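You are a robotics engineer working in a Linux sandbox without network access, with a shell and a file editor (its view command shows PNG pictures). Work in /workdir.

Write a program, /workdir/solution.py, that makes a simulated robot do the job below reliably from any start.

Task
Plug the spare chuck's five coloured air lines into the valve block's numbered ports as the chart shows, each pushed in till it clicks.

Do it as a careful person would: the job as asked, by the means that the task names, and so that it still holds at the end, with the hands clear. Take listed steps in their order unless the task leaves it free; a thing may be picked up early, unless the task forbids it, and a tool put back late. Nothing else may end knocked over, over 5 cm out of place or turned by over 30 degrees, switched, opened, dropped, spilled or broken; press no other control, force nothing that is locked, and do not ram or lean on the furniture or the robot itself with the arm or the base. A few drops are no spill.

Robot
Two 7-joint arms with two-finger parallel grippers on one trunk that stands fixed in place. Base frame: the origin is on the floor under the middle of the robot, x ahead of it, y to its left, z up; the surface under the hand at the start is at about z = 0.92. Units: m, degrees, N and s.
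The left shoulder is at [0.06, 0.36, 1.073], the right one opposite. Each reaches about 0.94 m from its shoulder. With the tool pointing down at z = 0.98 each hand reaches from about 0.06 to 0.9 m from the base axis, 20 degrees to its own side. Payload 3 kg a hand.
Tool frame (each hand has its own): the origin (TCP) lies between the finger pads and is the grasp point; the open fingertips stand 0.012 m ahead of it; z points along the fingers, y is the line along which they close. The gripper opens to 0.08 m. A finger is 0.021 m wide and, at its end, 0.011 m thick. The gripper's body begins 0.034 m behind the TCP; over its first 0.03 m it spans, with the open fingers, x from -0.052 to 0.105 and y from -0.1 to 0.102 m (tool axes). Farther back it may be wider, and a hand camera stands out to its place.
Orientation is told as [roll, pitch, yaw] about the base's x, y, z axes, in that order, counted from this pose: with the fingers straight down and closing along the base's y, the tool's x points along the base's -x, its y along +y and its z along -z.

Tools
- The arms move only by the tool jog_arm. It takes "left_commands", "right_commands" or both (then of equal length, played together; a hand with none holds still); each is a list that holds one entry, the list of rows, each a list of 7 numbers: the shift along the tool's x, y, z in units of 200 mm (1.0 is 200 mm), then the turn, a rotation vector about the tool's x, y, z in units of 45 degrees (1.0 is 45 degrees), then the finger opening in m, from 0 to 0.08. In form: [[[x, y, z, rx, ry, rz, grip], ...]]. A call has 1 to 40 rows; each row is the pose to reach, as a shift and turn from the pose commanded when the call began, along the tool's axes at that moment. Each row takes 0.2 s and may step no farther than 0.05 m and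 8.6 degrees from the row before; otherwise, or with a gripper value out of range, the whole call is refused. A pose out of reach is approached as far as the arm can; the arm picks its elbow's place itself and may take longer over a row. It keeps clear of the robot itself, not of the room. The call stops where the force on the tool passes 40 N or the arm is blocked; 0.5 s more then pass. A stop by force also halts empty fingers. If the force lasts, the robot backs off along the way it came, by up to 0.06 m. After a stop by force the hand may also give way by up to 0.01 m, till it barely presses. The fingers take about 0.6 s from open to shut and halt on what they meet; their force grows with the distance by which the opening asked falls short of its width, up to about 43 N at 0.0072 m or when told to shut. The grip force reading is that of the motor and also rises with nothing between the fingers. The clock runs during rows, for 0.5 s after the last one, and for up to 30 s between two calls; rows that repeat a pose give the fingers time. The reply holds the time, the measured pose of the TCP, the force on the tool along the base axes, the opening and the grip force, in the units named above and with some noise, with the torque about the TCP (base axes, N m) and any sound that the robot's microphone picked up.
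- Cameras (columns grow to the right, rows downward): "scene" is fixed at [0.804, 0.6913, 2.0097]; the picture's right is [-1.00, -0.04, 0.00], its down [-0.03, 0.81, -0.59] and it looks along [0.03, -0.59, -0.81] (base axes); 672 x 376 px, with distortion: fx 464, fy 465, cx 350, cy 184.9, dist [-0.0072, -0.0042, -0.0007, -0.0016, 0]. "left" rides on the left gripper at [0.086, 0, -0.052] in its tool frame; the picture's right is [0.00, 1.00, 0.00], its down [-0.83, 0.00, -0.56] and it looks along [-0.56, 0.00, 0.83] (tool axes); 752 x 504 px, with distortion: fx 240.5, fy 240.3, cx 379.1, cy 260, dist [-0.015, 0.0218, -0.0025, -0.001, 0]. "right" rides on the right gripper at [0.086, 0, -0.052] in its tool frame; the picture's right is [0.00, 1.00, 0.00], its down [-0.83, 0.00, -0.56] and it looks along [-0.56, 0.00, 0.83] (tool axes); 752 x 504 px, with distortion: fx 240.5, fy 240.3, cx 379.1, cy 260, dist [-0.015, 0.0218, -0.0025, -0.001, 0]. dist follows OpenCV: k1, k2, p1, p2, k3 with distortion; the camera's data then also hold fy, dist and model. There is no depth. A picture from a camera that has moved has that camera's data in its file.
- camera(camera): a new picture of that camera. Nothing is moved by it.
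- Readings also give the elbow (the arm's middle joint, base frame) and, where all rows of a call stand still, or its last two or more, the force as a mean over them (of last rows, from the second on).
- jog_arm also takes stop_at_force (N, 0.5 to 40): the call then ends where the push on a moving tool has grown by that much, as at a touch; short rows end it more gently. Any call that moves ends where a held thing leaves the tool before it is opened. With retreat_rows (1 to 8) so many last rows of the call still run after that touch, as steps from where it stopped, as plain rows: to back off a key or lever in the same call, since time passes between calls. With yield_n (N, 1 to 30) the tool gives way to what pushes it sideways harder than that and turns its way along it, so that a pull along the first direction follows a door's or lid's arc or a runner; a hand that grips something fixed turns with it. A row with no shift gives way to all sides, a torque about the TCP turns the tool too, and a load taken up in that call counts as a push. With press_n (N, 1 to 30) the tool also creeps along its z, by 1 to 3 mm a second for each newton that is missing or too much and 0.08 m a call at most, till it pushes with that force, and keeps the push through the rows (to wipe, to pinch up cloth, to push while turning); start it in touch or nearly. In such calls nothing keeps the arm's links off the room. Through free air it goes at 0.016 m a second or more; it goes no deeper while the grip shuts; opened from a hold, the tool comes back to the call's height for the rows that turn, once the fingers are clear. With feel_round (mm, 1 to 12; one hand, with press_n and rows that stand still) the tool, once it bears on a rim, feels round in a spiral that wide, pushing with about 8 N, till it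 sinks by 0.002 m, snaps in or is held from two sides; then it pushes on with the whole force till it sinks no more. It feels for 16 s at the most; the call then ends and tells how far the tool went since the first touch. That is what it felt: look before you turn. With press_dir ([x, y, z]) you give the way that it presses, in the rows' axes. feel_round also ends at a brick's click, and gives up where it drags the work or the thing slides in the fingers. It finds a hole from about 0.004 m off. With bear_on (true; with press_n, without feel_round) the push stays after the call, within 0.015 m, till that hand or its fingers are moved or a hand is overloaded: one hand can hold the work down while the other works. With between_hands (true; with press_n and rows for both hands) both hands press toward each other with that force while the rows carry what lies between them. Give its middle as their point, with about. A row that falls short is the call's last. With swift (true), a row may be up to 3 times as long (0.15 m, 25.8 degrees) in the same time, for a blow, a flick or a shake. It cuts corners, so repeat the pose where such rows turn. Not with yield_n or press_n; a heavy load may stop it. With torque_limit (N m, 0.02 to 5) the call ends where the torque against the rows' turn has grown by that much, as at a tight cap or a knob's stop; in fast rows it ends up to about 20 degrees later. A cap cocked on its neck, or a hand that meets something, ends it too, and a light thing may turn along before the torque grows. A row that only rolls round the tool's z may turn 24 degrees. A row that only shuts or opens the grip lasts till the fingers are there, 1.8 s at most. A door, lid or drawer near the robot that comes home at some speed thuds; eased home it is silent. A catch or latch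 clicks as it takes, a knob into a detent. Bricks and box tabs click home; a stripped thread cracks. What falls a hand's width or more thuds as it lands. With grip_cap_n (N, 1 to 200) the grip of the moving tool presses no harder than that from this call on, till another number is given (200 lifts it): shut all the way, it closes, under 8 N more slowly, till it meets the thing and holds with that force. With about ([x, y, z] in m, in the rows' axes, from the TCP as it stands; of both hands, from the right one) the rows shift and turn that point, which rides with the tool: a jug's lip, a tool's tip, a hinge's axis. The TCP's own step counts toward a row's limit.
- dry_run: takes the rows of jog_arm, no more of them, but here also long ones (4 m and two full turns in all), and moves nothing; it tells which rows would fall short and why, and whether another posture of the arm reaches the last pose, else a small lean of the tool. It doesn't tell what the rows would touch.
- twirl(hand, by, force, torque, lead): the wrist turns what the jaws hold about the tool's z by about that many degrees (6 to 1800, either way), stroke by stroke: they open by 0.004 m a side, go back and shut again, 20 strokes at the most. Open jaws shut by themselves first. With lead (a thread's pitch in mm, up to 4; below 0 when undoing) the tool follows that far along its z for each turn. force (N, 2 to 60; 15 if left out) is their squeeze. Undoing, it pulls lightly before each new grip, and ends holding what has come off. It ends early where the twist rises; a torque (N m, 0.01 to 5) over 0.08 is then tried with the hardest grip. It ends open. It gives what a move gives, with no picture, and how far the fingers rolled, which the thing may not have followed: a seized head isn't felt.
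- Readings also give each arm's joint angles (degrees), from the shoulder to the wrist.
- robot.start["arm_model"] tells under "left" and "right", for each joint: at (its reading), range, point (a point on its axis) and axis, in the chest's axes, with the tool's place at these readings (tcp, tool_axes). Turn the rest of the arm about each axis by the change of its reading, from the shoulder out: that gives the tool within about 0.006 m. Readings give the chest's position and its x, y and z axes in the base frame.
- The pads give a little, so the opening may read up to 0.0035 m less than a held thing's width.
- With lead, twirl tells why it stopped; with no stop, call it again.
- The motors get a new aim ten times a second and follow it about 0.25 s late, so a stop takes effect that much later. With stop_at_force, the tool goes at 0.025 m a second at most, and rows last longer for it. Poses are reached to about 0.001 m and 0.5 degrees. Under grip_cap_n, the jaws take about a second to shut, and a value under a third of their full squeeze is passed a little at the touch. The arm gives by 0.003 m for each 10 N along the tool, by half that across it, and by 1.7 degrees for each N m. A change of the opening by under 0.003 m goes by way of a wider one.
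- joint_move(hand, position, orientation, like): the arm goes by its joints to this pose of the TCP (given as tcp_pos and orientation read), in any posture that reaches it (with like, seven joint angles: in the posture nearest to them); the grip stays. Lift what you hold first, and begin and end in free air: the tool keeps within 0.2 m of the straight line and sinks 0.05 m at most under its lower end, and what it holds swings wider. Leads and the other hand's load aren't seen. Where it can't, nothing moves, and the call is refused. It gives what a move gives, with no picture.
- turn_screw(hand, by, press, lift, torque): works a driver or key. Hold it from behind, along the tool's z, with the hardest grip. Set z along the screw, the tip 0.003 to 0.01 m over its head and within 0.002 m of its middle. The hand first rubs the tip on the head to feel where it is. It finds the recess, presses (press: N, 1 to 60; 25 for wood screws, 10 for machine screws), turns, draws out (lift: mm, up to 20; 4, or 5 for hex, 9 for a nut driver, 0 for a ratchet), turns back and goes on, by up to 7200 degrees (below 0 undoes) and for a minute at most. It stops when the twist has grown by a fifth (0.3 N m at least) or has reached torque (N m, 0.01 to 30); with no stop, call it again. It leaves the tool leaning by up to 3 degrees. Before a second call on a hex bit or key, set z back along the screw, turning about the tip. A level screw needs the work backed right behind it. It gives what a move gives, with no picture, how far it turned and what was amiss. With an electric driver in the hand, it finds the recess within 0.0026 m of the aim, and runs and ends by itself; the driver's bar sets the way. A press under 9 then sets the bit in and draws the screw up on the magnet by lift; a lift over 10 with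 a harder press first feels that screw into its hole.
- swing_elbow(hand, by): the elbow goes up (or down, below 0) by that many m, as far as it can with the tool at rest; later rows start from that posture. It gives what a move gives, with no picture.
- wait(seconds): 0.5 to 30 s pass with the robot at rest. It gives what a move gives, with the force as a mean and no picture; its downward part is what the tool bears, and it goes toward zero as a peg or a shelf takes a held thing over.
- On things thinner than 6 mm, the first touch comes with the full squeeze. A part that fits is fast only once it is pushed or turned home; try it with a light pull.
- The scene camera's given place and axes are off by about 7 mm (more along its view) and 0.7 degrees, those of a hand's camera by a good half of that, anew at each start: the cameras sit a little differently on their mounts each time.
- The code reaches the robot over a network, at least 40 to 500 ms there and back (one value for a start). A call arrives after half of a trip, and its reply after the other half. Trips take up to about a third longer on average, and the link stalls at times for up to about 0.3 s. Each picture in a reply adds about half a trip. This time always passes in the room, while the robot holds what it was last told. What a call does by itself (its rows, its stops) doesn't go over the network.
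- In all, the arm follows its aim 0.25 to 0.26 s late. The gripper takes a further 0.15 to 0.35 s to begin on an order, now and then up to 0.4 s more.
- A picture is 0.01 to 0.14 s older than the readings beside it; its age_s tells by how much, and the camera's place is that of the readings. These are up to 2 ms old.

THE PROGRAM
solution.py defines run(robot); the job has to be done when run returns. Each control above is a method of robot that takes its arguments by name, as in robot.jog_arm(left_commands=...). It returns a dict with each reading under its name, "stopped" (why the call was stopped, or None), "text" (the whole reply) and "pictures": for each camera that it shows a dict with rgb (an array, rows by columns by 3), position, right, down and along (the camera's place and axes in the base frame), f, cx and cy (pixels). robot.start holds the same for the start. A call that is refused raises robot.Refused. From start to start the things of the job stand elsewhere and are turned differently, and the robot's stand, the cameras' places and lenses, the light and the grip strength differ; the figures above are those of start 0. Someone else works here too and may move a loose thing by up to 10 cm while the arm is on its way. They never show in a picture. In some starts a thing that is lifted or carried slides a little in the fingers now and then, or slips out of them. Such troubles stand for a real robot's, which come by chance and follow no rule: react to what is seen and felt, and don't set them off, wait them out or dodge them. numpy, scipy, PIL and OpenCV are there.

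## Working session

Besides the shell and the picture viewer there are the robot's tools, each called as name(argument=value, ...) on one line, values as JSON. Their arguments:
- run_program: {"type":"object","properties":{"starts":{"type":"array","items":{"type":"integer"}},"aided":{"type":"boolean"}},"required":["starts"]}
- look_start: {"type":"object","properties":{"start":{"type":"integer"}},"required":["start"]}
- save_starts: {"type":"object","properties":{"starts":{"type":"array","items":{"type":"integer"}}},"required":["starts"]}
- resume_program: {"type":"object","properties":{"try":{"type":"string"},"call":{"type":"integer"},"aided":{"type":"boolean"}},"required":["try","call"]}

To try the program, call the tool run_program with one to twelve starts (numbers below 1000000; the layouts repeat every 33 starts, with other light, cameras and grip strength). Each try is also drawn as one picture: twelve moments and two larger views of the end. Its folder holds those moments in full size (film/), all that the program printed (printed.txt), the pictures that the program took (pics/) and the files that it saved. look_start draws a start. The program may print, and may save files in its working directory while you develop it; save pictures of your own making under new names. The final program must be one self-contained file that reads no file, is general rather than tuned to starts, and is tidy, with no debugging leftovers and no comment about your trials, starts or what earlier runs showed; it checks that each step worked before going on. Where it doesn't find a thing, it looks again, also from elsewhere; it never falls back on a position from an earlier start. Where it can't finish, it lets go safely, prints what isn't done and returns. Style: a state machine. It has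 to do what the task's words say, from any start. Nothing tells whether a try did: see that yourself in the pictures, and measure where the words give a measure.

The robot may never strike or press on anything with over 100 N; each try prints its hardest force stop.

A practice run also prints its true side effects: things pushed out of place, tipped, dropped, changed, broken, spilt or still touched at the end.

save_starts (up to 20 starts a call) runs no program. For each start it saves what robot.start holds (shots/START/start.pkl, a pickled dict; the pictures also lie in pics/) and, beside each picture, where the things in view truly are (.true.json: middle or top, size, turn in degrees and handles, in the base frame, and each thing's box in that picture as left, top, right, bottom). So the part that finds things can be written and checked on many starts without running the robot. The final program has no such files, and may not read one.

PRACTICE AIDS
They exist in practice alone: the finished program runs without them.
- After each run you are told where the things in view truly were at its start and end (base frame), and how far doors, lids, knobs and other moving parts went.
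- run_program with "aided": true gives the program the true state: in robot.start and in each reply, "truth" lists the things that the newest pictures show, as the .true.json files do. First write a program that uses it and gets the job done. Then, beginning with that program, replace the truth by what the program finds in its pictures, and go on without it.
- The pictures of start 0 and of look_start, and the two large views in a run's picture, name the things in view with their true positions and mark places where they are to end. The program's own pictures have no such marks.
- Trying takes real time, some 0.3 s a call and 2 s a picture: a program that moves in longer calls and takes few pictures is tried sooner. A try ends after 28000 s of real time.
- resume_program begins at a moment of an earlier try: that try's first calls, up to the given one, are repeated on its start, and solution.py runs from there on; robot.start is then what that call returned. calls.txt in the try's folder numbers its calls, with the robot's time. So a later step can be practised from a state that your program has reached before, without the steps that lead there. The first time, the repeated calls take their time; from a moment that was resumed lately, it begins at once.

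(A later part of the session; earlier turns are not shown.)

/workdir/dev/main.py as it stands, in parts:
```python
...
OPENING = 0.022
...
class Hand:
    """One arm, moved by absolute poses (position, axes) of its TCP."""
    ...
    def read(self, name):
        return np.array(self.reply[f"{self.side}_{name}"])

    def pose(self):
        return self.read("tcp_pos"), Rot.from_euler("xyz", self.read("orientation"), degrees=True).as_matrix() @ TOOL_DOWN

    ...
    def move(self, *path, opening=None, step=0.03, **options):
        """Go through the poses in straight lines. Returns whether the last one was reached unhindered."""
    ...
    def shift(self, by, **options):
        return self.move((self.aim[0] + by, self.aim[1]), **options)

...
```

```bash
cd /workdir && sed -n 420,961p dev/main.py
```

```text
class Hand:
    """One arm, moved by absolute poses (position, axes) of its TCP."""

    def __init__(self, robot, side):
        self.robot, self.side, self.reply = robot, side, robot.start
        self.shoulder = np.add(robot.start["arm_model"][side]["point"][0], robot.start["chest position"])
        self.opening = 0.08
        self.mount = np.zeros(6)
        self.aim, self.readings = self.pose(), 1
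        self.clicked = False  # whether a latch was heard to take, and not to let go again

    def read(self, name):
        return np.array(self.reply[f"{self.side}_{name}"])

    def pose(self):
        return self.read("tcp_pos"), Rot.from_euler("xyz", self.read("orientation"), degrees=True).as_matrix() @ TOOL_DOWN

    def look(self):
        return View(self.robot.camera(camera=self.side)["pictures"][self.side], self.mount)

    def leans(self, stations, wanted=LEAN):
        """The leans with which the arm, neither folded nor stretched to its limit, reaches every
        (position, yaw). Those nearest to the wanted lean come first."""
        def excess(lean):
            spans = []
            for pos, yaw in stations:
                fingers = tool_rot(yaw, lean)[:, 2]
                wrist = pos - 0.207 * fingers - self.shoulder
                along = wrist @ fingers
                spans.append(np.hypot(np.linalg.norm(wrist - along * fingers) - 0.088, along))
            return max(0.0, 0.226 - min(spans), max(spans) - 0.70)

        excesses = {lean: excess(lean) for lean in sorted(range(-15, 24, 2), key=lambda lean: abs(lean - wanted))}
        return [lean for lean, over in excesses.items() if over == min(excesses.values())]

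    def move(self, *path, opening=None, step=0.03, **options):
        """Go through the poses in straight lines. Returns whether the last one was reached unhindered."""
        self.opening = self.opening if opening is None else opening
        poses = [self.aim]
        for goal in path:
            start = poses[-1]
            turn = np.degrees(Rot.from_matrix(start[1].T @ goal[1]).magnitude())
            count = int(max(np.linalg.norm(goal[0] - start[0]) / step, turn / 8)) + 1
            poses += [between(start, goal, (k + 1) / count) for k in range(count)]
        poses = poses[1:] + poses[-1:]
        for first in range(0, len(poses), 40):
            (origin, axes), part = self.aim, poses[first:first + 40]
            rows = [np.r_[axes.T @ (pos - origin) / 0.2, Rot.from_matrix(axes.T @ rot).as_rotvec(degrees=True) / 45,
                          self.opening].tolist() for pos, rot in part]
            self.reply = self.robot.jog_arm(**{f"{self.side}_commands": [rows]}, **options)
            heard = " ".join(line for line in self.reply["text"].splitlines() if line.startswith("heard"))
            self.clicked = (self.clicked or "snap" in heard or "click" in heard) and "pop" not in heard
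            self.aim = part[-1]
            if self.reply["stopped"] or "press_n" in options:
                self.aim, self.readings = self.pose(), 1
                return False
        # Rows count from the commanded pose, which a stop changes; free moves show where it lies.
        if path and np.linalg.norm(self.read("wrist_force")) < 3:
            short = np.linalg.norm(self.pose()[0] - self.aim[0]) > 0.008
            self.readings = 1 if short else min(self.readings + 1, 10)
            self.aim = between(self.aim, self.pose(), 1 / self.readings)
            return not short
        return True

    def shift(self, by, **options):
        return self.move((self.aim[0] + by, self.aim[1]), **options)

    def relax(self):
        """Stop pushing or pulling."""
        self.move((self.pose()[0], self.aim[1]))


def rod(start, end, radius):
    points = np.linspace(start, end, int(np.linalg.norm(end - start) / 0.004) + 2)
    return np.c_[points, np.full(len(points), radius)]


def obstacles(block, ports, plugs):
    """Balls (x, y, z, radius) along the block, the chuck beside it, the plugs in these ports with their
    hanging lines, and these loose plugs. A hanging line gives way a little, so its radius is below zero."""
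    parts = [rod(block.at(-0.1, back, up), block.at(0.1, back, up), 0.002)
             for back, up in ((0, 0.01), (0, 0.035), (0, 0.06), (-0.021, 0.078))]
    corner = block.at(*CHUCK_CORNER)
    parts += [rod(corner, corner + 0.07 * way, 0.003) for way in (block.ahead, -block.right)]
    for number in ports:
        parts += [rod(block.port(number) - near * block.ahead, block.port(number) - far * block.ahead, radius)
                  for near, far, radius in ((0, 0.017, 0.008), (0.017, 0.038, 0.005), (0.038, 0.09, -0.005))]
    for plug in plugs:
        parts += [rod(plug.centre + near * plug.axis, plug.centre + far * plug.axis, radius)
                  for near, far, radius in ((SLEEVE_FRONT, SLEEVE_REAR, 0.008), (SLEEVE_REAR, -0.06, 0.003))]
    return np.vstack(parts)


def overlap(grasp, balls, margin=0.0):
    """How deep the hand, widened by the margin, would reach into the obstacles at this grasp."""
    x, y, z = ((balls[:, :3] - grasp.pos) @ tool_rot(grasp.yaw, grasp.lean)).T
    fingers = grasp.opening / 2 + np.interp(-z, [-0.012, 0.006, 0.02], [0.011, 0.014, 0.026])
    gaps = [np.maximum(np.maximum(np.abs(x - middle) - depth, np.abs(y) - width) - margin, z - end)
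            for middle, depth, width, end in ((0, 0.0105, fingers, 0.012), (0, 0.03, 0.102, -0.034), (-0.03, 0.022, 0.04, -0.046))]
    return max(0.0, (balls[:, 3] - np.min(gaps, 0)).max())


def height_over(level, lean):
    """Height of the TCP at which the fingertips just clear this level."""
    return level + 0.0015 + 0.012 * np.cos(np.radians(lean)) + 0.0105 * abs(np.sin(np.radians(lean)))


def grasp_of(plug, block, grip, lean, turn=0):
    """The grasp with the pads so far behind the plug's middle and the fingertips just over its underside."""
    point = plug.centre - grip * plug.axis
    height = height_over(max(point[2] - LYING_HEIGHT, block.bench), lean)
    fingers = tool_rot(plug.yaw + turn, lean)[:, 2]
    opening = (OPENING if grip < PLUG_END else OPENING - 0.006) + 0.0003 * max(0, abs(turn) - 5)
    return Grasp(point + (height - point[2]) / fingers[2] * fingers, plug.yaw + turn, lean, opening, grip)


# ---------------------------------------------------------------------------------------------
# The job


class GiveUp(Exception):
    pass


class Job:
    """State machine: each state does one step, checks it, and returns the next state."""

    def __init__(self, robot):
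        self.robot = robot
        self.hand, self.left_hand = Hand(robot, "right"), Hand(robot, "left")
        self.tries = Counter()
        self.block = None
        self.chart = None  # colour: port number
        self.seated = set()
        self.loose = {}  # colour: pose at the last survey
        self.homes = {}  # colour: the last place where it lay well
        self.balks = Counter()  # colour: how often a grasp has failed since it was last moved
        self.layings = Counter()  # colour: how often it was laid down; a plug that springs back gets less room
        self.presses = Counter()  # colour: how often it was pressed home
        self.views = {}  # colour: the views in which it was found
        self.doubts = 0  # how many surveys in a row a closer look has contradicted; the next begins elsewhere
        self.colour = None  # the plug being worked on
        self.spot = None  # where it is to be laid down; None if it goes to its port
        self.grasp = None
        self.hold = None  # its pose from the TCP, with the hand's heading as x

    def run(self):
        state = self.find_block
        try:
            while state:
                state = state()
        except (GiveUp, self.robot.Refused) as reason:
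            self.let_go()
            print(f"Not done: {reason}. Not plugged in: {', '.join(c for c in COLOURS if c not in self.seated)}.")

    def attempt(self, what, limit):
        self.tries[what] += 1
        if self.tries[what] > limit:
            raise GiveUp(f"could not {what}")
        return self.tries[what] - 1

    # ----- States: getting to know the work place

    def find_block(self):
        places = [(0.55, -0.05, 45), (0.42, -0.4, 0), (0.55, -0.25, 20), (0.55, 0.05, 45)]
        attempt = self.attempt("find the valve block", 1 + len(places))
        if attempt == 0:
            views = [View(self.robot.start["pictures"][side]) for side in ("left", "right")]
        else:
            x, y, yaw = places[attempt - 1]
            self.left_hand.move((LEFT_HAND_REST, tool_rot(0)))
            self.hand.move((np.array([x, y, BENCH_Z + 0.28]), tool_rot(yaw)), opening=0.08)
            views = [self.hand.look()]
        self.block = spot_block(views)
        return self.measure_block if self.block else self.find_block

    def measure_block(self):
        """Look at the ports from all sides; that gives their places and the camera's true mount."""
        self.left_hand.move((LEFT_HAND_REST, tool_rot(0)))
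        self.go_over(0, 0.06, 0.25)
        sights, spread = [], 1.0
        for count, (side, up, turn, lean, roll) in enumerate([
                (0, 0.125, 0, 13, 0), (0.02, 0.11, 25, 13, 0), (-0.02, 0.11, -25, 13, 0), (0, 0.115, 0, 13, 18),
                (0, 0.115, 0, 13, -18), (0, 0.12, 0, -9, 0), (0, 0.1, 0, 19, 0)]):
            self.go_over(side, 0.06, up, turn, lean, roll)
            sights += see_ports(self.hand.look(), self.block, 0.015 if count < 2 else 0.006)
            if len(sights) < 3:
                break
            self.block, self.hand.mount, spread = fit_block(sights, self.block, self.hand.mount)
        if spread > 0.0006:
            self.hand.mount = np.zeros(6)
            return self.find_block
        return self.consult_chart

    def consult_chart(self):
        places = [(-0.39, 0.17, 0.23, 0), (-0.39, 0.1, 0.22, 0), (-0.32, 0.22, 0.24, 25), (-0.44, 0.18, 0.24, -25),
                  (-0.39, 0.28, 0.24, 0), (-0.35, 0.15, 0.36, 0)]
        side, back, up, turn = places[self.attempt("read the chart", len(places))]
        self.go_over(0.08, 0.04, 0.2)
        self.left_hand.move((self.block.at(side, back, up), tool_rot(self.block.yaw + turn, 5)))
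        self.chart = read_chart(self.left_hand.look(), self.block)
        if not self.chart:
            return self.consult_chart
        self.left_hand.move((LEFT_HAND_REST, tool_rot(0)))
        return self.survey

    def survey(self):
        """Find every plug that is not in yet, each in a pair of views."""
        self.attempt("finish in a fair number of steps", 60)
        self.loose, self.views = {}, {}
        missing = [colour for colour in COLOURS if colour not in self.seated]
        for place in np.roll(SURVEY_PLACES, -self.doubts, 0):
            if not missing:
                break
            views = self.look_twice(*place)
            for colour in list(missing):
                plug = find_plug(views, self.block, colour)
                if plug:
                    self.loose[colour], self.views[colour] = self.rested(plug), views
                    self.homes.setdefault(colour, plug)
                    missing.remove(colour)
        if missing:
            self.attempt(f"find the {missing[0]} plug", 8)
            return self.choose if self.loose else self.survey
        return self.choose if self.loose else self.inspect

    def choose(self):
        """Work from the chuck's side outward, so that no line comes to lie on one that has yet to move."""
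        hanging = list(filter(self.hangs_in_port, self.loose))
        if hanging:
            self.colour, self.spot = hanging[0], None
            return self.approach
        chain = [min(self.loose, key=lambda colour: self.block.side(self.loose[colour].centre))]
        while (under := self.buried_by(chain[-1])) and under not in chain:
            chain.append(under)
        self.colour, self.spot = chain[-1], None
        if under or len(chain) > 2:
            links = zip(chain, chain[1:] + [under])
            shifts = [(colour, self.free_spot(colour, self.chart[over])) for over, colour in links if colour]
            shifts = [(colour, spot) for colour, spot in shifts if spot]
            if shifts:
                self.colour, self.spot = min(shifts, key=lambda s: np.linalg.norm(s[1].centre - self.loose[s[0]].centre))
        return self.approach

    # ----- States: handling one plug

    def approach(self):
        """Hover over the plug and make sure from close by that it is still there."""
        self.attempt(f"get hold of the {self.colour} plug", 20)
        plug = self.loose[self.colour]
        grasp = self.plan_grasp(plug)
        self.hand.move((self.at_height(grasp.pos, 0.08), tool_rot(grasp.yaw, grasp.lean)), opening=grasp.opening)
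        view = self.hand.look()
        views = [view, *self.views[self.colour]]
        if not confirms(view, plug):
            plug = find_plug(views, self.block, self.colour)
            if not (plug and confirms(view, plug)):
                self.doubts += 1
                return self.survey
        self.doubts = 0
        plug = self.loose[self.colour] = self.rested(fit_plug([view, *views], plug)[0])
        self.grasp = self.plan_grasp(plug)
        fit_to_plug_in = self.grasp.grip == PLUGGING_GRIP and abs(plug.pitch) < 8
        if fit_to_plug_in and plug.centre[2] < self.block.bench + LYING_HEIGHT + 0.002:
            self.homes[self.colour] = plug
        if not (fit_to_plug_in or self.spot or self.hangs_in_port(self.colour)):
            self.spot = self.free_spot(self.colour) or self.homes[self.colour]
        return self.take

    def take(self):
        hand, grasp, plug = self.hand, self.grasp, self.loose[self.colour]
        rot = tool_rot(grasp.yaw, grasp.lean)
        over = grasp.pos + 0.015 * Z
        beside = over + self.side_step(grasp)
        hand.move((self.at_height(beside, 0.07), rot), opening=grasp.opening)
        if hand.move((beside, rot), (over, rot), (grasp.pos + 0.008 * Z, rot), step=0.01, stop_at_force=8):
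            hand.move((grasp.pos, rot), step=0.003, stop_at_force=8)
        too_high = hand.pose()[0][2] - grasp.pos[2]
        if abs(too_high) > 0.0009:
            hand.move((grasp.pos - min(0.5 * too_high, 0.001) * Z, rot), step=0.003, stop_at_force=8)
        if hand.pose()[0][2] - grasp.pos[2] < 0.002 + 0.0005 * min(self.balks[self.colour], 4):
            hand.move(opening=0.0)
            if self.holding():
                middle = Rot.from_euler("z", -grasp.yaw, degrees=True).apply(plug.centre - hand.pose()[0])
                self.hold = Plug(middle * [1, 0, 1], 0, plug.pitch)
                self.balks[self.colour] = 0
                if self.hangs_in_port(self.colour):
                    latched = self.presses[self.colour] == 1 and self.block.back(plug.centre) < SEAT + LATCH_PLAY
                    return self.press_home if latched else self.back_out
                return self.lay_down if self.spot else self.carry
        self.balks[self.colour] += 1
        return self.withdraw

    def carry(self):
        mouth = self.block.port(self.chart[self.colour])
        if self.bring(mouth - STAND_OFF * self.block.ahead - self.held(np.zeros(3), self.block.yaw).tip):
            return self.line_up
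        return self.put_back

    def line_up(self):
        """See whether the plug has slid in the fingers, and aim its nipple at the port."""
        block, hand = self.block, self.hand
        expected = self.held()
        seen, explained = fit_plug([hand.look()], expected, (2, 1, 4, 2, 10, 20))
        seen = Plug(seen.centre - HELD_LOOKS_HIGH * Z, seen.yaw, seen.pitch, seen.roll)
        slide = seen.tip - expected.tip
        if explained < 0.08 or abs(seen.pitch) > 12 or slide @ block.ahead < -0.008 or np.linalg.norm(slide) > 0.012:
            return self.put_back
        if abs(slide[2]) > 0.0022 or np.linalg.norm(slide) > 0.006 or abs(seen.roll) > 12:
            middle = Rot.from_euler("z", -block.yaw, degrees=True).apply(seen.centre - hand.pose()[0])
            self.hold = Plug(middle * [1, 0, 1], 0, seen.pitch, seen.roll)
        if self.aim_nipple(0.005, 10):
            return self.push
        hand.relax()
        return self.back_out

    def push(self):
        """Push the plug in till it clicks; if its nipple meets the rim, feel round for the hole."""
        hand = self.hand
        hand.clicked = False
        self.aim_nipple(SEAT - PLUG_END - 0.004, 24)
        if self.holding() and not hand.clicked:
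            hand.move(press_n=22, feel_round=6, press_dir=(hand.aim[1].T @ self.block.ahead).tolist())
        hand.relax()
        return self.try_pull if hand.clicked else self.back_out

    def try_pull(self):
        """The plug must stay in at a light pull."""
        block, hand = self.block, self.hand
        pushed_to = hand.pose()[0]
        hand.shift(-0.008 * block.ahead, step=0.002, stop_at_force=6)
        hand.relax()
        came_along = self.holding() and (pushed_to - hand.pose()[0]) @ block.ahead > LATCH_PLAY
        return self.back_out if came_along or not hand.clicked else self.press_home

    def press_home(self):
        """Take up the latch's play, which a pull on the plug or on its line leaves open."""
        if self.holding():
            self.hand.shift(0.008 * self.block.ahead, step=0.0015, stop_at_force=18)
            self.hand.relax()
        self.presses[self.colour] += 1
        self.seated.add(self.colour)
        return self.withdraw

    def back_out(self):
        """Draw a plug that has not latched straight out of its port."""
        held = self.held()
        way = max(0.0, STAND_OFF - self.block.back(held.tip))
        free = self.holding() and self.hand.shift(-way * held.axis, step=0.003, stop_at_force=25)
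        self.hand.relax()
        self.attempt(f"push the {self.colour} plug home", 6)
        return self.put_back if free else self.withdraw

    def put_back(self):
        """Lay the plug down where it lay before, to take it anew."""
        self.spot = self.free_spot(self.colour) or self.homes[self.colour]
        return self.lay_down if self.holding() else self.withdraw

    def lay_down(self):
        self.layings[self.colour] += 1
        held = self.held(np.zeros(3), self.block.yaw)
        pos = self.at_height(self.spot.centre, held.resting_height()) - held.centre
        pos[2] = max(pos[2], height_over(self.block.bench, self.grasp.lean)) + 0.0015
        if not self.bring(pos) and self.holding():
            self.attempt(f"lay the {self.colour} plug down", 4)
        return self.withdraw

    def withdraw(self):
        self.hold = None
        self.hand.move(opening=self.grasp.opening)
        self.hand.move((self.at_height(self.hand.aim[0], 0.09) - 0.004 * self.block.ahead, self.hand.aim[1]), step=0.015)
        return self.survey

    def inspect(self):
        """Every port must hold the colour that the chart gives it, with the sleeve up to the face."""
        block = self.block
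        views = self.look_twice(*SURVEY_PLACES[0])
        open_ports = {number for view in views for _, number, _ in see_ports(view, block, 0.003)}
        for colour, number in self.chart.items():
            seat = block.seat(number)
            fits = [fit_plug(views, Plug(seat.centre, seat.yaw, roll=roll), (4, 1, 1, 2, 2, 15)) for roll in (0, 30)]
            plug = max(fits, key=lambda fit: fit[1])[0]
            right_colour = any(looks_like(view, block, colour, seat) for view in views)
            tolerance = LATCH_PLAY / 2 if self.presses[colour] == 1 else LATCH_PLAY
            if number in open_ports or not right_colour or block.back(plug.centre) > SEAT + tolerance:
                self.seated.remove(colour)
        return self.finish if len(self.seated) == len(COLOURS) else self.survey

    def finish(self):
        self.go_over(0, 0.06, 0.22)
        print("Done:", ", ".join(f"{colour} in port {self.chart[colour]}" for colour in sorted(COLOURS, key=self.chart.get)))

    def let_go(self):
        """Set down what the hand holds, open it and lift it clear."""
        try:
            if self.hold and self.holding():
                self.spot = self.homes[self.colour]
                self.tries.clear()
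                self.lay_down()
            self.hand.move(opening=max(self.hand.opening, OPENING))
            self.hand.shift(max(0.0, BENCH_Z + 0.22 - self.hand.aim[0][2]) * Z)
        except self.robot.Refused as reason:
            print("The hand could not be moved clear:", reason)

    # ----- Planning

    def balls(self, colour, *more_ports):
        ports = [self.chart[seated] for seated in self.seated] + list(more_ports)
        return obstacles(self.block, ports, [plug for other, plug in self.loose.items() if other != colour])

    def rested(self, plug):
        """A plug that is seen about as high as it would rest on the bench does rest on it."""
        gap = plug.centre[2] - self.block.bench - plug.resting_height()
        if gap > 0.002:
            return plug
        level = Plug(plug.centre, plug.yaw, plug.pitch if abs(plug.pitch) > 2.5 else 0.0)
        return Plug(self.at_height(plug.centre, level.resting_height()), level.yaw, level.pitch)

    def hangs_in_port(self, colour):
        """Whether this loose plug was left with its nipple in its port."""
        tip = self.loose[colour].tip
        off_axis = np.linalg.norm(np.cross(tip - self.block.port(self.chart[colour]), self.block.ahead))
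        return self.block.back(tip) < 0 and off_axis < 0.005

    def has_room(self, plug, balls, margin):
        lean = self.hand.leans([(plug.centre + 0.008 * Z, plug.yaw)])[0]
        return not overlap(grasp_of(plug, self.block, PLUGGING_GRIP, lean), balls, margin)

    def buried_by(self, colour):
        """The loose plug that would be out of reach under this one's line once it is plugged in, if any."""
        number = self.chart[colour]
        line = obstacles(self.block, [number], [])[len(obstacles(self.block, [], [])):]
        under = [other for other, plug in self.loose.items()
                 if other != colour and not self.has_room(plug, line, 0.002 - 0.002 * self.layings[other])]
        return min(under, key=lambda other: np.linalg.norm(self.loose[other].centre - self.block.port(number)), default=None)

    def free_spot(self, colour, next_port=None):
        """The nearest place where the plug can lie and be taken up again, without passing another loose
        one. Lines hang toward the chuck, so only the outermost plug is laid on that side of the next port."""
        block = self.block
        origin = (self.loose if next_port else self.homes)[colour]
        now = block.side(origin.centre)
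        others = [block.side(plug.centre) for other, plug in self.loose.items() if other != colour]
        low = max([side + 0.032 for side in others if side < now], default=-0.135)
        high = min([side - 0.032 for side in others if side >= now], default=0.17)
        if next_port and (low > -0.135 or next_port > 1):
            low = max(low, block.side(block.port(next_port)))
        spots = [Plug(block.at(side, back, LYING_HEIGHT), block.yaw)
                 for side in np.arange(low, high, 0.002) for back in (0.052, 0.06, 0.068)]
        spots.sort(key=lambda spot: np.linalg.norm(spot.centre - origin.centre))
        balls = self.balls(colour, *filter(None, [next_port]))
        for margin in (0.012, 0.008, 0.004):
            for spot in spots:
                if self.has_room(spot, balls, margin):
                    return spot
        return None

    def plan_grasp(self, plug):
        """The grasp that keeps clear of everything; one further back if there is no room at the sleeve."""
        block = self.block
        goal = self.spot or block.seat(self.chart[self.colour])
        leans = self.hand.leans([(grasp_of(end, block, PLUGGING_GRIP, LEAN).pos, end.yaw) for end in (plug, goal)])
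        balls, balks = self.balls(self.colour), self.balks[self.colour]
        grips, turns = (PLUGGING_GRIP, *REAR_GRIPS), range(-15, 16, 5)
        if self.hangs_in_port(self.colour):
            grips, turns = (PLUGGING_GRIP,), (0,)

        def cost(grasp):
            rank = (grips.index(grasp.grip) - balks) % len(grips)
            clash = overlap(grasp, balls) + overlap(grasp_of(goal, block, PLUGGING_GRIP, grasp.lean), balls)
            crowding = 4000 * clash + 700 * overlap(grasp, balls, 0.003 + 0.002 * balks)
            return crowding + 6 * bool(rank) + 2 * rank + 0.1 * abs(grasp.yaw - plug.yaw) + 0.1 * abs(grasp.lean - LEAN)

        return min((grasp_of(plug, block, *choice) for choice in product(grips, leans[:10], turns)), key=cost)

    def side_step(self, grasp):
        """How far aside the hand comes down in a tight place, so as to push the nearest hanging line away, not down."""
        block = self.block
        if grasp.grip == PLUGGING_GRIP or not self.seated:
            return np.zeros(3)
        gap = min(((grasp.pos - block.port(self.chart[colour])) @ block.right - 0.005 for colour in self.seated), key=abs)
        return np.sign(gap) * max(0.0, 0.04 - abs(gap)) * block.right

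    # ----- Moving

    def at_height(self, point, up):
        return np.array([point[0], point[1], self.block.bench + up])

    def go_over(self, side, back, up, turn=0, lean=LEAN, roll=0):
        pos, yaw = self.block.at(side, back, up), self.block.yaw + turn
        self.hand.move((pos, tool_rot(yaw, self.hand.leans([(pos, yaw)], lean)[0], roll)))

    def look_twice(self, side, back, up, lean):
        views = []
        for way in (-1, 1):
            self.go_over(side + 0.025 * way, back, up, 18 * way, lean)
            views.append(self.hand.look())
        return views

    def holding(self):
        width = self.hand.read("finger_gap")
        return (0.01 if self.grasp.grip < PLUG_END else 0.001) < width < 0.018

    def held(self, tcp=None, yaw=None):
        """Pose of the held plug with the hand at this place and heading, or else where it is now."""
        if tcp is None:
            tcp, yaw = self.hand.pose()[0], float(self.hand.read("orientation")[2])
        middle = tcp + Rot.from_euler("z", yaw, degrees=True).apply(self.hold.centre)
        return Plug(middle, yaw, self.hold.pitch, self.hold.roll)

    def bring(self, pos):
        """Lift the plug over what lies between, turn it toward the block, carry it and lower it to pos."""
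        block, hand = self.block, self.hand
        start, rot = hand.aim[0], tool_rot(block.yaw, self.grasp.lean)
        left, right = sorted((block.side(start), block.side(pos)))

        def crossed(points):
            return any(left - 0.025 < block.side(point) < right + 0.025 for point in points)

        up = OVER_BENCH
        if crossed(plug.centre for colour, plug in self.loose.items() if colour != self.colour):
            up = OVER_LOOSE
        if crossed(block.port(self.chart[colour]) for colour in self.seated) or abs(wrap(self.held().yaw - block.yaw)) > 25:
            up = OVER_SEATED
        up = max(up - self.hold.centre[2], start[2] - block.bench, pos[2] - block.bench)
        for path, force in (([(self.at_height(start, up), hand.aim[1])], 15),
                            ([(self.at_height(start, up), rot), (self.at_height(pos, up), rot)], 15), ([(pos, rot)], 8)):
            if not (hand.move(*path, step=0.005, stop_at_force=force) and self.holding()):
                return False
        return True

    def aim_nipple(self, back, force):
        """Move the nipple, on the port's axis, to so far before the face."""
        block = self.block
        pos = block.port(self.chart[self.colour]) - back * block.ahead - self.held(np.zeros(3), block.yaw).tip
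        arrived = self.hand.move((pos, tool_rot(block.yaw, self.grasp.lean)), step=0.004, stop_at_force=force)
        return arrived and self.holding()


def run(robot):
    Job(robot).run()
```

```bash
cd /workdir && cat dev/sh; dev/sh runs/020_start35 68 80 2>&1 | cut -c1-400 | head -60; ls runs | tail -30
```

```text
#!/bin/bash
# dev/sh RUN FROM TO : log lines between two calls
sed -n "/^#$2 /,/^#$3 /p" $1/log.txt | sed -E "s/stopped in row ([0-9]+) \(right hand\): the force on the tool /STOP \1 /; s/changed by as much[^']*//; s/\(the readings[^']*//; s/ T \[[^]]*\]//; s/j4 [0-9.]* //; s/ jog_ r//; s/stop_at_force/saf/" | grep -v "camera\|errs" | cut -c1-${4:-170}
#68 t110.1 [0.5405, -0.0529, 0.9364] [0.1, -7.0, 87.7] F [-0.3, 0.8, 1.0] gap 0.0144 37.7  
STATE lay_down yellow spot (-0.18,68,7.0 y0 p0) hold [ 5.9  0.  -8.2] p-11.5 r0.0
#69 t113.2 [0.5403, -0.0526, 0.9898] [0.1, -7.0, 87.7] F [0.5, 0.1, 0.4] gap 0.0144 38.2  {'saf': 15}
      moved yellow air plug [0.541, -0.048, 0.929] -> [0.541, -0.047, 0.982] -3.0 82
#70 t117.1 [0.5662, -0.0178, 0.9896] [0.0, -7.1, 44.8] F [0.2, 0.2, 0.9] gap 0.0144 38.4  {'saf': 15}
      moved yellow air plug [0.541, -0.047, 0.982] -> [0.57, -0.014, 0.982] -45.0 82
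#71 t120.2 [0.5672, -0.0182, 0.9386] [0.0, -7.1, 44.8] F [0.9, 0.8, 0.7] gap 0.0144 37.7  {'saf': 8}
      moved yellow air plug [0.57, -0.014, 0.982] -> [0.571, -0.015, 0.931] -46.0 82
STATE withdraw yellow  hold [ 5.9  0.  -8.2] p-11.5 r0.0
#72 t121.7 [0.5672, -0.0182, 0.9389] [0.0, -7.2, 44.8] F [0.3, -0.6, 0.2] gap 0.0249 15.1  
      moved yellow air plug [0.571, -0.015, 0.931] -> [0.565, -0.019, 0.929] -7.0 77
#73 t123.6 [0.5647, -0.0202, 1.0088] [0.0, -7.2, 44.8] F [-0.4, -0.2, 0.3] gap 0.0249 14.6  
      moved yellow air plug [0.565, -0.019, 0.929] -> [0.562, -0.021, 0.999] -7.0 77
STATE survey yellow  
#74 t125.4 [0.649, -0.0799, 1.044] [0.1, -13.1, 27.3] F [0.1, 0.0, -0.3] gap 0.0207 0.1 ['heard: thud', 'stopped in row 5 (right hand): the held thing left the tool; the 
      moved yellow air plug [0.562, -0.021, 0.999] -> [0.592, -0.028, 0.928] 1.0 90
#76 t127.6 [0.6849, -0.1169, 1.0444] [0.4, -13.1, 62.7] F [0.1, -0.9, 0.7] gap 0.0222 0.1  
SURVEY R(4.12,50,7.0 y-0 p0) Y(0.42,62,7.0 y46 p0) G(5.30,75,7.0 y-8 p0) W(3.15,49,7.0 y-0 p0) seated ['blue']
STATE choose yellow  
STATE approach yellow  
#78 t130.8 [0.5931, -0.0644, 0.9987] [0.0, -14.8, 86.1] F [0.1, 0.8, -0.9] gap 0.0163 0.1  
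NOTE fit 1 d [0.4 0.2 0.2] tip d [0.7 0.2 1. ] p 2.0 r 17.5 expl 0.42
STATE take yellow  
NOTE grasp grip 0.036 turn -5 lean 15 overlap 0.0 0.4 (0.43,62,7.0 y46 p0) err [ 0.2  1.7 -1.7] [ 0.5925 -0.0647  0.9351]
#80 t133.0 [0.6189, -0.0946, 0.9888] [-0.1, -15.0, 85.8] F [0.5, -0.4, 0.8] gap 0.0163 0.1  
017_start35
017_start38
017_start54
017_start60
018_start36
018_start45
018_start60
018_start74
019_start35
019_start36
019_start45
019_start60
019_start62
019_start74
020_start35
020_start36
020_start37
020_start43
020_start49
020_start55
021_start1001
021_start1005
021_start1007
021_start1010
021_start1013
021_start1016
021_start1018
021_start1020
021_start1022
021_start1029
```

```bash
cd /workdir && grep -h -A3 "^STATE withdraw" runs/01[3-9]*/log.txt runs/02*/log.txt | grep "^#" | sed -E 's/.* gap ([0-9.]+) ([-0-9.]+).*/\1 \2/' | awk '{k=sprintf("%.3f f%d",$1,$2); n[k]++} END{for(k in n) print k, n[k]}' | sort; grep -l "thud" runs/*/log.txt; cat dev/hook.py
```

```text
0.015 f0 2
0.016 f0 47
0.017 f0 9
0.018 f0 8
0.019 f0 23
0.021 f0 197
0.022 f0 882
0.022 f1 3
0.022 f2 1
0.023 f1 1
0.024 f0 20
0.025 f0 24
0.025 f14 1
0.025 f15 1
runs/020_start35/log.txt


# ---- dev hook
import pickle as _pk
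np.set_printoptions(suppress=True,precision=4,linewidth=220)
_LOG=open('log.txt','w')
def LOG(*a): print(*a,file=_LOG,flush=True)
class Spy:
    def __init__(s,r):
        s.r=r; s.start=r.start; s.Refused=r.Refused; s.n=0; s.truth={}; s.last=dict(r.start); s.rec=[]; s.note(r.start)
    def note(s,rep):
        for t in rep.get('truth',[]):
            old=s.truth.get(t['name'])
            if old and 'line' not in t['name'] and (np.linalg.norm(np.subtract(old['centre'],t['centre']))>0.0025):
                LOG('      moved',t['name'],old['centre'],'->',t['centre'],t.get('yaw'),t.get('tilt'))
            s.truth[t['name']]=t
    def __getattr__(s,name):
        def call(**kw):
            rep=getattr(s.r,name)(**kw); s.n+=1
            if name=='camera':
                LOG(f'#{s.n} camera',kw['camera'])
                s.rec.append(dict(n=s.n,cam=kw['camera'],truth=rep.get('truth'),last={k:v for k,v in s.last.items() if k not in('pictures','truth','arm_model','text')}))
                _pk.dump(s.rec,open('rec.pkl','wb'))
            elif name=='dry_run': LOG(f'#{s.n} dry',rep['text'])
            else:
                s.last=rep
                h='left' if 'left_commands' in kw or kw.get('hand')=='left' else 'right'
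                extra=[l for l in rep['text'].split('\n') if not l.startswith(('t:','stops so far','left_','right_','chest','right joints','left joints'))]
                LOG(f'#{s.n} t{rep["t"]}',name[:4],h[0],rep[h+'_tcp_pos'],rep[h+'_orientation'],'F',rep[h+'_wrist_force'],'T',rep[h+'_wrist_torque'],'gap',rep[h+'_finger_gap'],rep[h+'_finger_force'],'j4',rep[h+'_joint angles'][3],[e[:110] for e in extra if e] or '',{k:v for k,v in kw.items() if 'commands' not in k} or '')
            s.note(rep)
            return rep
        return call
_run=run
def run(robot):
    global SPY
    SPY=Spy(robot)
    _run(SPY)

def _rel(j,p): 
    b=j.block
    return f"({(b.side(p.centre)/PORT_PITCH+3):.2f},{b.back(p.centre)*1000:.0f},{(p.centre[2]-b.bench)*1000:.1f} y{wrap(p.yaw-b.yaw):.0f} p{p.pitch:.0f})"
def _err(c,p):
    t=SPY.truth.get(c+' air plug')
    return '' if t is None else str(np.round((p.centre-np.array(t['centre']))*1000,1))
def _wrapstate(name):
    f=getattr(Job,name)
    def g(s):
        LOG('STATE',name,s.colour or '', 'spot '+_rel(s,s.spot) if s.spot and name in('approach','lay_down') else '', 'hold %s p%.1f r%.1f'%(np.round(s.hold.centre*1000,1),s.hold.pitch,s.hold.roll) if s.hold else '')
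        if name=='take':
            gr=s.grasp; LOG('NOTE grasp grip',gr.grip,'turn %.0f'%(gr.yaw-s.loose[s.colour].yaw),'lean',gr.lean,'overlap %.1f %.1f'%(1000*overlap(gr,s.balls(s.colour)),1000*overlap(gr,s.balls(s.colour),0.003)),_rel(s,s.loose[s.colour]),'err',_err(s.colour,s.loose[s.colour]),gr.pos)
        r=f(s)
        if name=='survey':
            LOG('SURVEY',' '.join(c[0].upper()+_rel(s,p) for c,p in s.loose.items()),'seated',sorted(s.seated))
            LOG('   errs',' '.join(c[0].upper()+_err(c,p) for c,p in s.loose.items()))
        if name=='measure_block':
            _pk.dump(dict(middle=s.block.middle,yaw=s.block.yaw,mount=s.hand.mount),open('cal.pkl','wb'))
            LOG('NOTE block',s.block.middle,round(s.block.yaw,2))
        if name=='consult_chart': LOG('NOTE chart',s.chart)
        return r
    g.__name__=name
    setattr(Job,name,g)
for _n in 'find_block measure_block consult_chart survey choose approach take carry line_up push try_pull press_home back_out put_back lay_down withdraw inspect finish let_go'.split():
    if hasattr(Job,_n): _wrapstate(_n)
_fit=fit_plug
def fit_plug(views,plug,*a,**k):
    r=_fit(views,plug,*a,**k)
    if a: LOG('NOTE fit',len(views),'d',np.round((r[0].centre-plug.centre)*1000,1),'tip d',np.round((r[0].tip-plug.tip)*1000,1),'p %.1f r %.1f'%(r[0].pitch,r[0].roll),'expl %.2f'%r[1])
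    return r
```

```bash
cd /workdir && dev/sh runs/020_start35 58 69 250; cat dev/move.py; cat runs/020_start35/calls.txt | sed -n 66,76p | cut -c1-250
```

```text
#58 t95.2 [0.6477, -0.08, 1.0442] [0.1, -13.2, 26.5] F [0.4, 0.2, 0.3] gap 0.0214 0.0  
#60 t97.3 [0.6828, -0.1151, 1.0447] [-0.1, -12.9, 63.1] F [0.0, -0.5, -0.7] gap 0.0214 0.0  
SURVEY R(4.12,50,7.0 y-0 p0) Y(-0.19,113,8.7 y42 p-11) G(5.29,75,7.0 y-8 p0) W(3.15,49,7.0 y-0 p0) seated ['blue']
STATE choose blue  
STATE approach yellow  
#62 t100.9 [0.5406, -0.0502, 0.9989] [-0.3, -7.2, 87.3] F [0.4, -0.1, -0.2] gap 0.0214 0.1  
NOTE fit 1 d [ 0.6 -2.   0.1] tip d [ 0.3 -2.  -0.1] p -11.6 r 3.9 expl 0.49
STATE take yellow  
NOTE grasp grip 0.005 turn 0 lean 7 overlap 0.0 0.0 (-0.14,113,8.8 y43 p-12) err [-0.4 -0.  -0.8] [ 0.5404 -0.0528  0.9368]
#64 t102.9 [0.5412, -0.0532, 0.9893] [-0.3, -7.2, 87.7] F [-1.2, 0.3, -0.9] gap 0.0214 0.1  
#65 t105.8 [0.5402, -0.0528, 0.9451] [0.2, -6.9, 87.7] F [0.1, 0.1, 0.1] gap 0.0214 0.1  {'saf': 8}
#66 t107.3 [0.5404, -0.0529, 0.9378] [0.1, -6.9, 87.7] F [-0.5, 0.5, 0.8] gap 0.0214 0.1  {'saf': 8}
#67 t108.4 [0.5406, -0.053, 0.9369] [0.1, -6.9, 87.7] F [-0.8, 0.2, 0.1] gap 0.0214 0.0  {'saf': 8}
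#68 t110.1 [0.5405, -0.0529, 0.9364] [0.1, -7.0, 87.7] F [-0.3, 0.8, 1.0] gap 0.0144 37.7  
STATE lay_down yellow spot (-0.18,68,7.0 y0 p0) hold [ 5.9  0.  -8.2] p-11.5 r0.0
#69 t113.2 [0.5403, -0.0526, 0.9898] [0.1, -7.0, 87.7] F [0.5, 0.1, 0.4] gap 0.0144 38.2  {'saf': 15}

# ---- fault injection: a plug is moved by up to 10 cm and turned
import random as _rd
_R=_rd.Random(); _LEFT=dict(move=1)
def _mv(name):
    f=getattr(Job,name)
    def g(s):
        if _LEFT['move'] and s.grasp.grip==PLUGGING_GRIP and s.holding() and _R.random()<0.3:
            b=s.block; here=s.hand.aim[0]
            for _ in range(100):
                p=here+_R.uniform(0.05,0.1)*heading(_R.uniform(0,360))
                if b.back(p)>0.045 and b.side(p)>-0.14 and all(np.linalg.norm((p-q.centre)[:2])>0.03 for c,q in s.loose.items() if c!=s.colour) and all(abs(b.side(p)-b.side(b.port(s.chart[c])))>0.03 or b.back(p)>0.11 for c in s.seated): break
            else: return f(s)
            _LEFT['move']-=1; turn=_R.uniform(-45,45); yaw=b.yaw+turn
            LOG('NOTE FAULT move',s.colour,round(b.side(p)/PORT_PITCH+3,2),round(b.back(p),3),round(turn))
            rot=tool_rot(yaw,s.grasp.lean)
            s.hand.move((s.at_height(here,0.07),s.hand.aim[1]),(s.at_height(p,0.07),rot),step=0.01,stop_at_force=15)
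            s.hand.move((s.at_height(s.hand.aim[0],0.02),rot),step=0.005,stop_at_force=6)
            return s.withdraw
        return f(s)
    setattr(Job,name,g)
_mv('carry'); _mv('lay_down')
66 107.3 s jog_arm
67 108.4 s jog_arm
68 110.1 s jog_arm
69 113.2 s jog_arm
70 117.1 s jog_arm
71 120.2 s jog_arm
72 121.7 s jog_arm
73 123.6 s jog_arm
74 125.4 s jog_arm
75 125.6 s camera
76 127.6 s jog_arm
```

```bash
cd /workdir && for f in runs/01[3-9]*/log.txt runs/02*/log.txt; do grep -A3 "^STATE withdraw" $f | grep "^#" | grep -E "gap [0-9.]+ (1[0-9]|2)\.[0-9]" | sed "s|^|$f |" | cut -c1-220; done
```

```text
runs/015_start107/log.txt #34 t45.1 jog_ r [0.6034, 0.1567, 0.9361] [0.0, -7.0, 45.0] F [0.0, 0.7, 0.3] T [-0.01, 0.0, -0.01] gap 0.0225 2.1 j4 81.2  
runs/020_start35/log.txt #72 t121.7 jog_ r [0.5672, -0.0182, 0.9389] [0.0, -7.2, 44.8] F [0.3, -0.6, 0.2] T [-0.03, -0.03, 0.02] gap 0.0249 15.1 j4 118.6  
runs/020_start35/log.txt #73 t123.6 jog_ r [0.5647, -0.0202, 1.0088] [0.0, -7.2, 44.8] F [-0.4, -0.2, 0.3] T [0.0, -0.01, -0.02] gap 0.0249 14.6 j4 116.3  
```

```bash
cd /workdir && python - <<'EOF'
p='dev/main.py'
s=open(p).read()
s=s.replace('''        self.move((self.pose()[0], self.aim[1]))

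''','''        self.move((self.pose()[0], self.aim[1]))

    def release(self, opening):
        """Open the fingers, and wider as long as something sticks between them."""
        for more in (0.0, 0.008, 0.016):
            self.move(opening=opening + more)
            if self.read("finger_force") < 1.5 or self.read("finger_gap") < self.opening - 0.001:
                break

''',1)
s=s.replace('''        self.hold = None
        self.hand.move(opening=self.grasp.opening)
''','''        self.hold = None
        self.hand.release(self.grasp.opening)
''',1)
s=s.replace('''            self.hand.move(opening=max(self.hand.opening, OPENING))
''','''            self.hand.release(max(self.hand.opening, OPENING))
''',1)
open(p,'w').write(s)
EOF
grep -n "release" dev/main.py
cat dev/main.py > solution.py
cat >> solution.py <<'EOF'


def run(robot):
    robot.start.setdefault("arm_model", {"right": {"point": [[0, 0, 0]]}})
    hand = Hand(robot, "right")
    def show(tag):
        print(tag, hand.read("tcp_pos"), hand.read("finger_gap"), hand.read("finger_force"), [l for l in hand.reply["text"].splitlines() if l.startswith(("heard", "stopped"))],
              [t["centre"] for t in hand.reply.get("truth", []) if t["name"] == "yellow air plug"])
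    show("start")
    hand.release(0.022); show("released")
    hand.shift(0.07 * Z, step=0.015); show("lifted")
    hand.shift(np.array([0.05, -0.04, 0.03])); show("away")
EOF
```

```text
492:    def release(self, opening):
797:        self.hand.release(self.grasp.opening)
827:            self.hand.release(max(self.hand.opening, OPENING))
```

resume_program(try="020_start35", call=71, aided=true)

```text
start 35: the program ran to its end; ended at 125 s after 4 calls; force stops 0; side effects: none; picture: runs/022_start35/film.png
truly, at the start (base frame, m): yellow air line middle [0.514, -0.034, 0.923]; yellow air plug middle [0.598, -0.056, 0.927], turned -48.0 degrees; blue air line middle [0.518, -0.05, 0.923]; blue air plug middle [0.63, -0.072, 0.927], turned -43.0 degrees; white air line middle [0.526, -0.064, 0.923]; white air plug middle [0.675, -0.091, 0.927], turned -45.0 degrees; red air line middle [0.526, -0.078, 0.923]; red air plug middle [0.7, -0.118, 0.927], turned -44.0 degrees; green air line middle [0.52, -0.101, 0.923]; green air plug middle [0.714, -0.167, 0.927], turned -52.0 degrees; port chart middle [0.347, 0.151, 0.987], turned -28.0 degrees; finished parts tray middle [0.594, 0.311, 0.935], turned -45.0 degrees; finished workpiece middle [0.757, 0.177, 0.933], turned 35.0 degrees; nail brush middle [0.757, 0.036, 0.937], turned -45.0 degrees
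truly, at the end (base frame, m): yellow air line middle [0.51, -0.024, 0.928]; yellow air plug middle [0.566, -0.018, 0.929], turned -5.0 degrees; blue air line middle [0.527, -0.025, 0.93]; blue air plug middle [0.645, -0.005, 0.956], turned -45.0 degrees; white air line middle [0.526, -0.062, 0.923]; white air plug middle [0.675, -0.091, 0.927], turned -45.0 degrees; red air line middle [0.526, -0.078, 0.923]; red air plug middle [0.7, -0.118, 0.927], turned -44.0 degrees; green air line middle [0.52, -0.101, 0.923]; green air plug middle [0.714, -0.167, 0.927], turned -52.0 degrees; nail brush middle [0.757, 0.036, 0.937], turned -45.0 degrees; hex key middle [0.863, -0.07, 0.922], turned -35.0 degrees; finished workpiece middle [0.757, 0.177, 0.933], turned 35.0 degrees; sponge middle [0.912, 0.007, 0.936]; rubber stamp middle [0.87, 0.121, 0.959], turned -45.0 degrees; port chart middle [0.347, 0.151, 0.987], turned -28.0 degrees
truly, parts that move: air supply valve turns from 0 (shut) to 90 (open) degrees: 90 at the start, 90 to 90 on the way, 90 at the end
start [ 0.567  -0.0187  0.9382] 0.0145 38.2 [] [[0.572, -0.014, 0.93]]
released [ 0.5669 -0.0186  0.9384] 0.0297 0.0 [] [[0.566, -0.019, 0.929]]
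lifted [ 0.5673 -0.0176  1.0071] 0.0297 0.1 [] [[0.566, -0.018, 0.929]]
away [ 0.6196 -0.0579  1.037 ] 0.0297 0.2 [] [[0.566, -0.018, 0.929]]
```

```bash
cd /workdir && cp dev/main.py solution.py && python -m py_compile solution.py && tail -5 solution.py && grep -nE "open\(|pickle|truth|json|import |TODO|debug|start [0-9]|trial" solution.py; python -m pyflakes solution.py 2>&1 | head; python - <<'EOF'
import ast,re
src=open('/workdir/solution.py').read()
tree=ast.parse(src)
names=set()
for n in ast.walk(tree):
    if isinstance(n,(ast.FunctionDef,ast.ClassDef)): names.add(n.name)
for n in tree.body:
    if isinstance(n,ast.Assign):
        for t in ast.walk(n):
            if isinstance(t,ast.Name) and isinstance(t.ctx,ast.Store): names.add(t.id)
for n in ast.walk(tree):
    if isinstance(n,ast.Attribute) and isinstance(n.ctx,ast.Store): names.add(n.attr)
print('used once only:',[n for n in names if len(re.findall(r'\b'+n+r'\b',src))<2])
print('longest line',max(map(len,src.splitlines())))
EOF
sed -n 486,500p solution.py; ls runs | tail -4
```

```text
        return arrived and self.holding()


def run(robot):
    Job(robot).run()
7:from collections import Counter, namedtuple
8:from itertools import product
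10:import cv2
11:import numpy as np
12:from scipy.optimize import least_squares, linear_sum_assignment
13:from scipy.spatial.transform import Rotation as Rot
195:        trial = Block(x[6:9], np.degrees(x[9]))
198:        pixels = [(view.project(trial.port(number)) - pixel) / 0.2 for view, number, pixel in sights]
199:        return np.concatenate(pixels + [x[:3] / 0.004, x[3:6] / 0.008, [(trial.bench - BENCH_Z) / 0.01]])
346:            trial, parts = plug.nudged(x * slack), []
348:                masks = trial.draw(view, pixels, blur)
python3.13: No module named pyflakes
used once only: []
longest line 133
        return self.move((self.aim[0] + by, self.aim[1]), **options)

    def relax(self):
        """Stop pushing or pulling."""
        self.move((self.pose()[0], self.aim[1]))

    def release(self, opening):
        """Open the fingers, and wider as long as something sticks between them."""
        for more in (0.0, 0.008, 0.016):
            self.move(opening=opening + more)
            if self.read("finger_force") < 1.5 or self.read("finger_gap") < self.opening - 0.001:
                break


def rod(start, end, radius):
021_start1020
021_start1022
021_start1029
022_start35
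```

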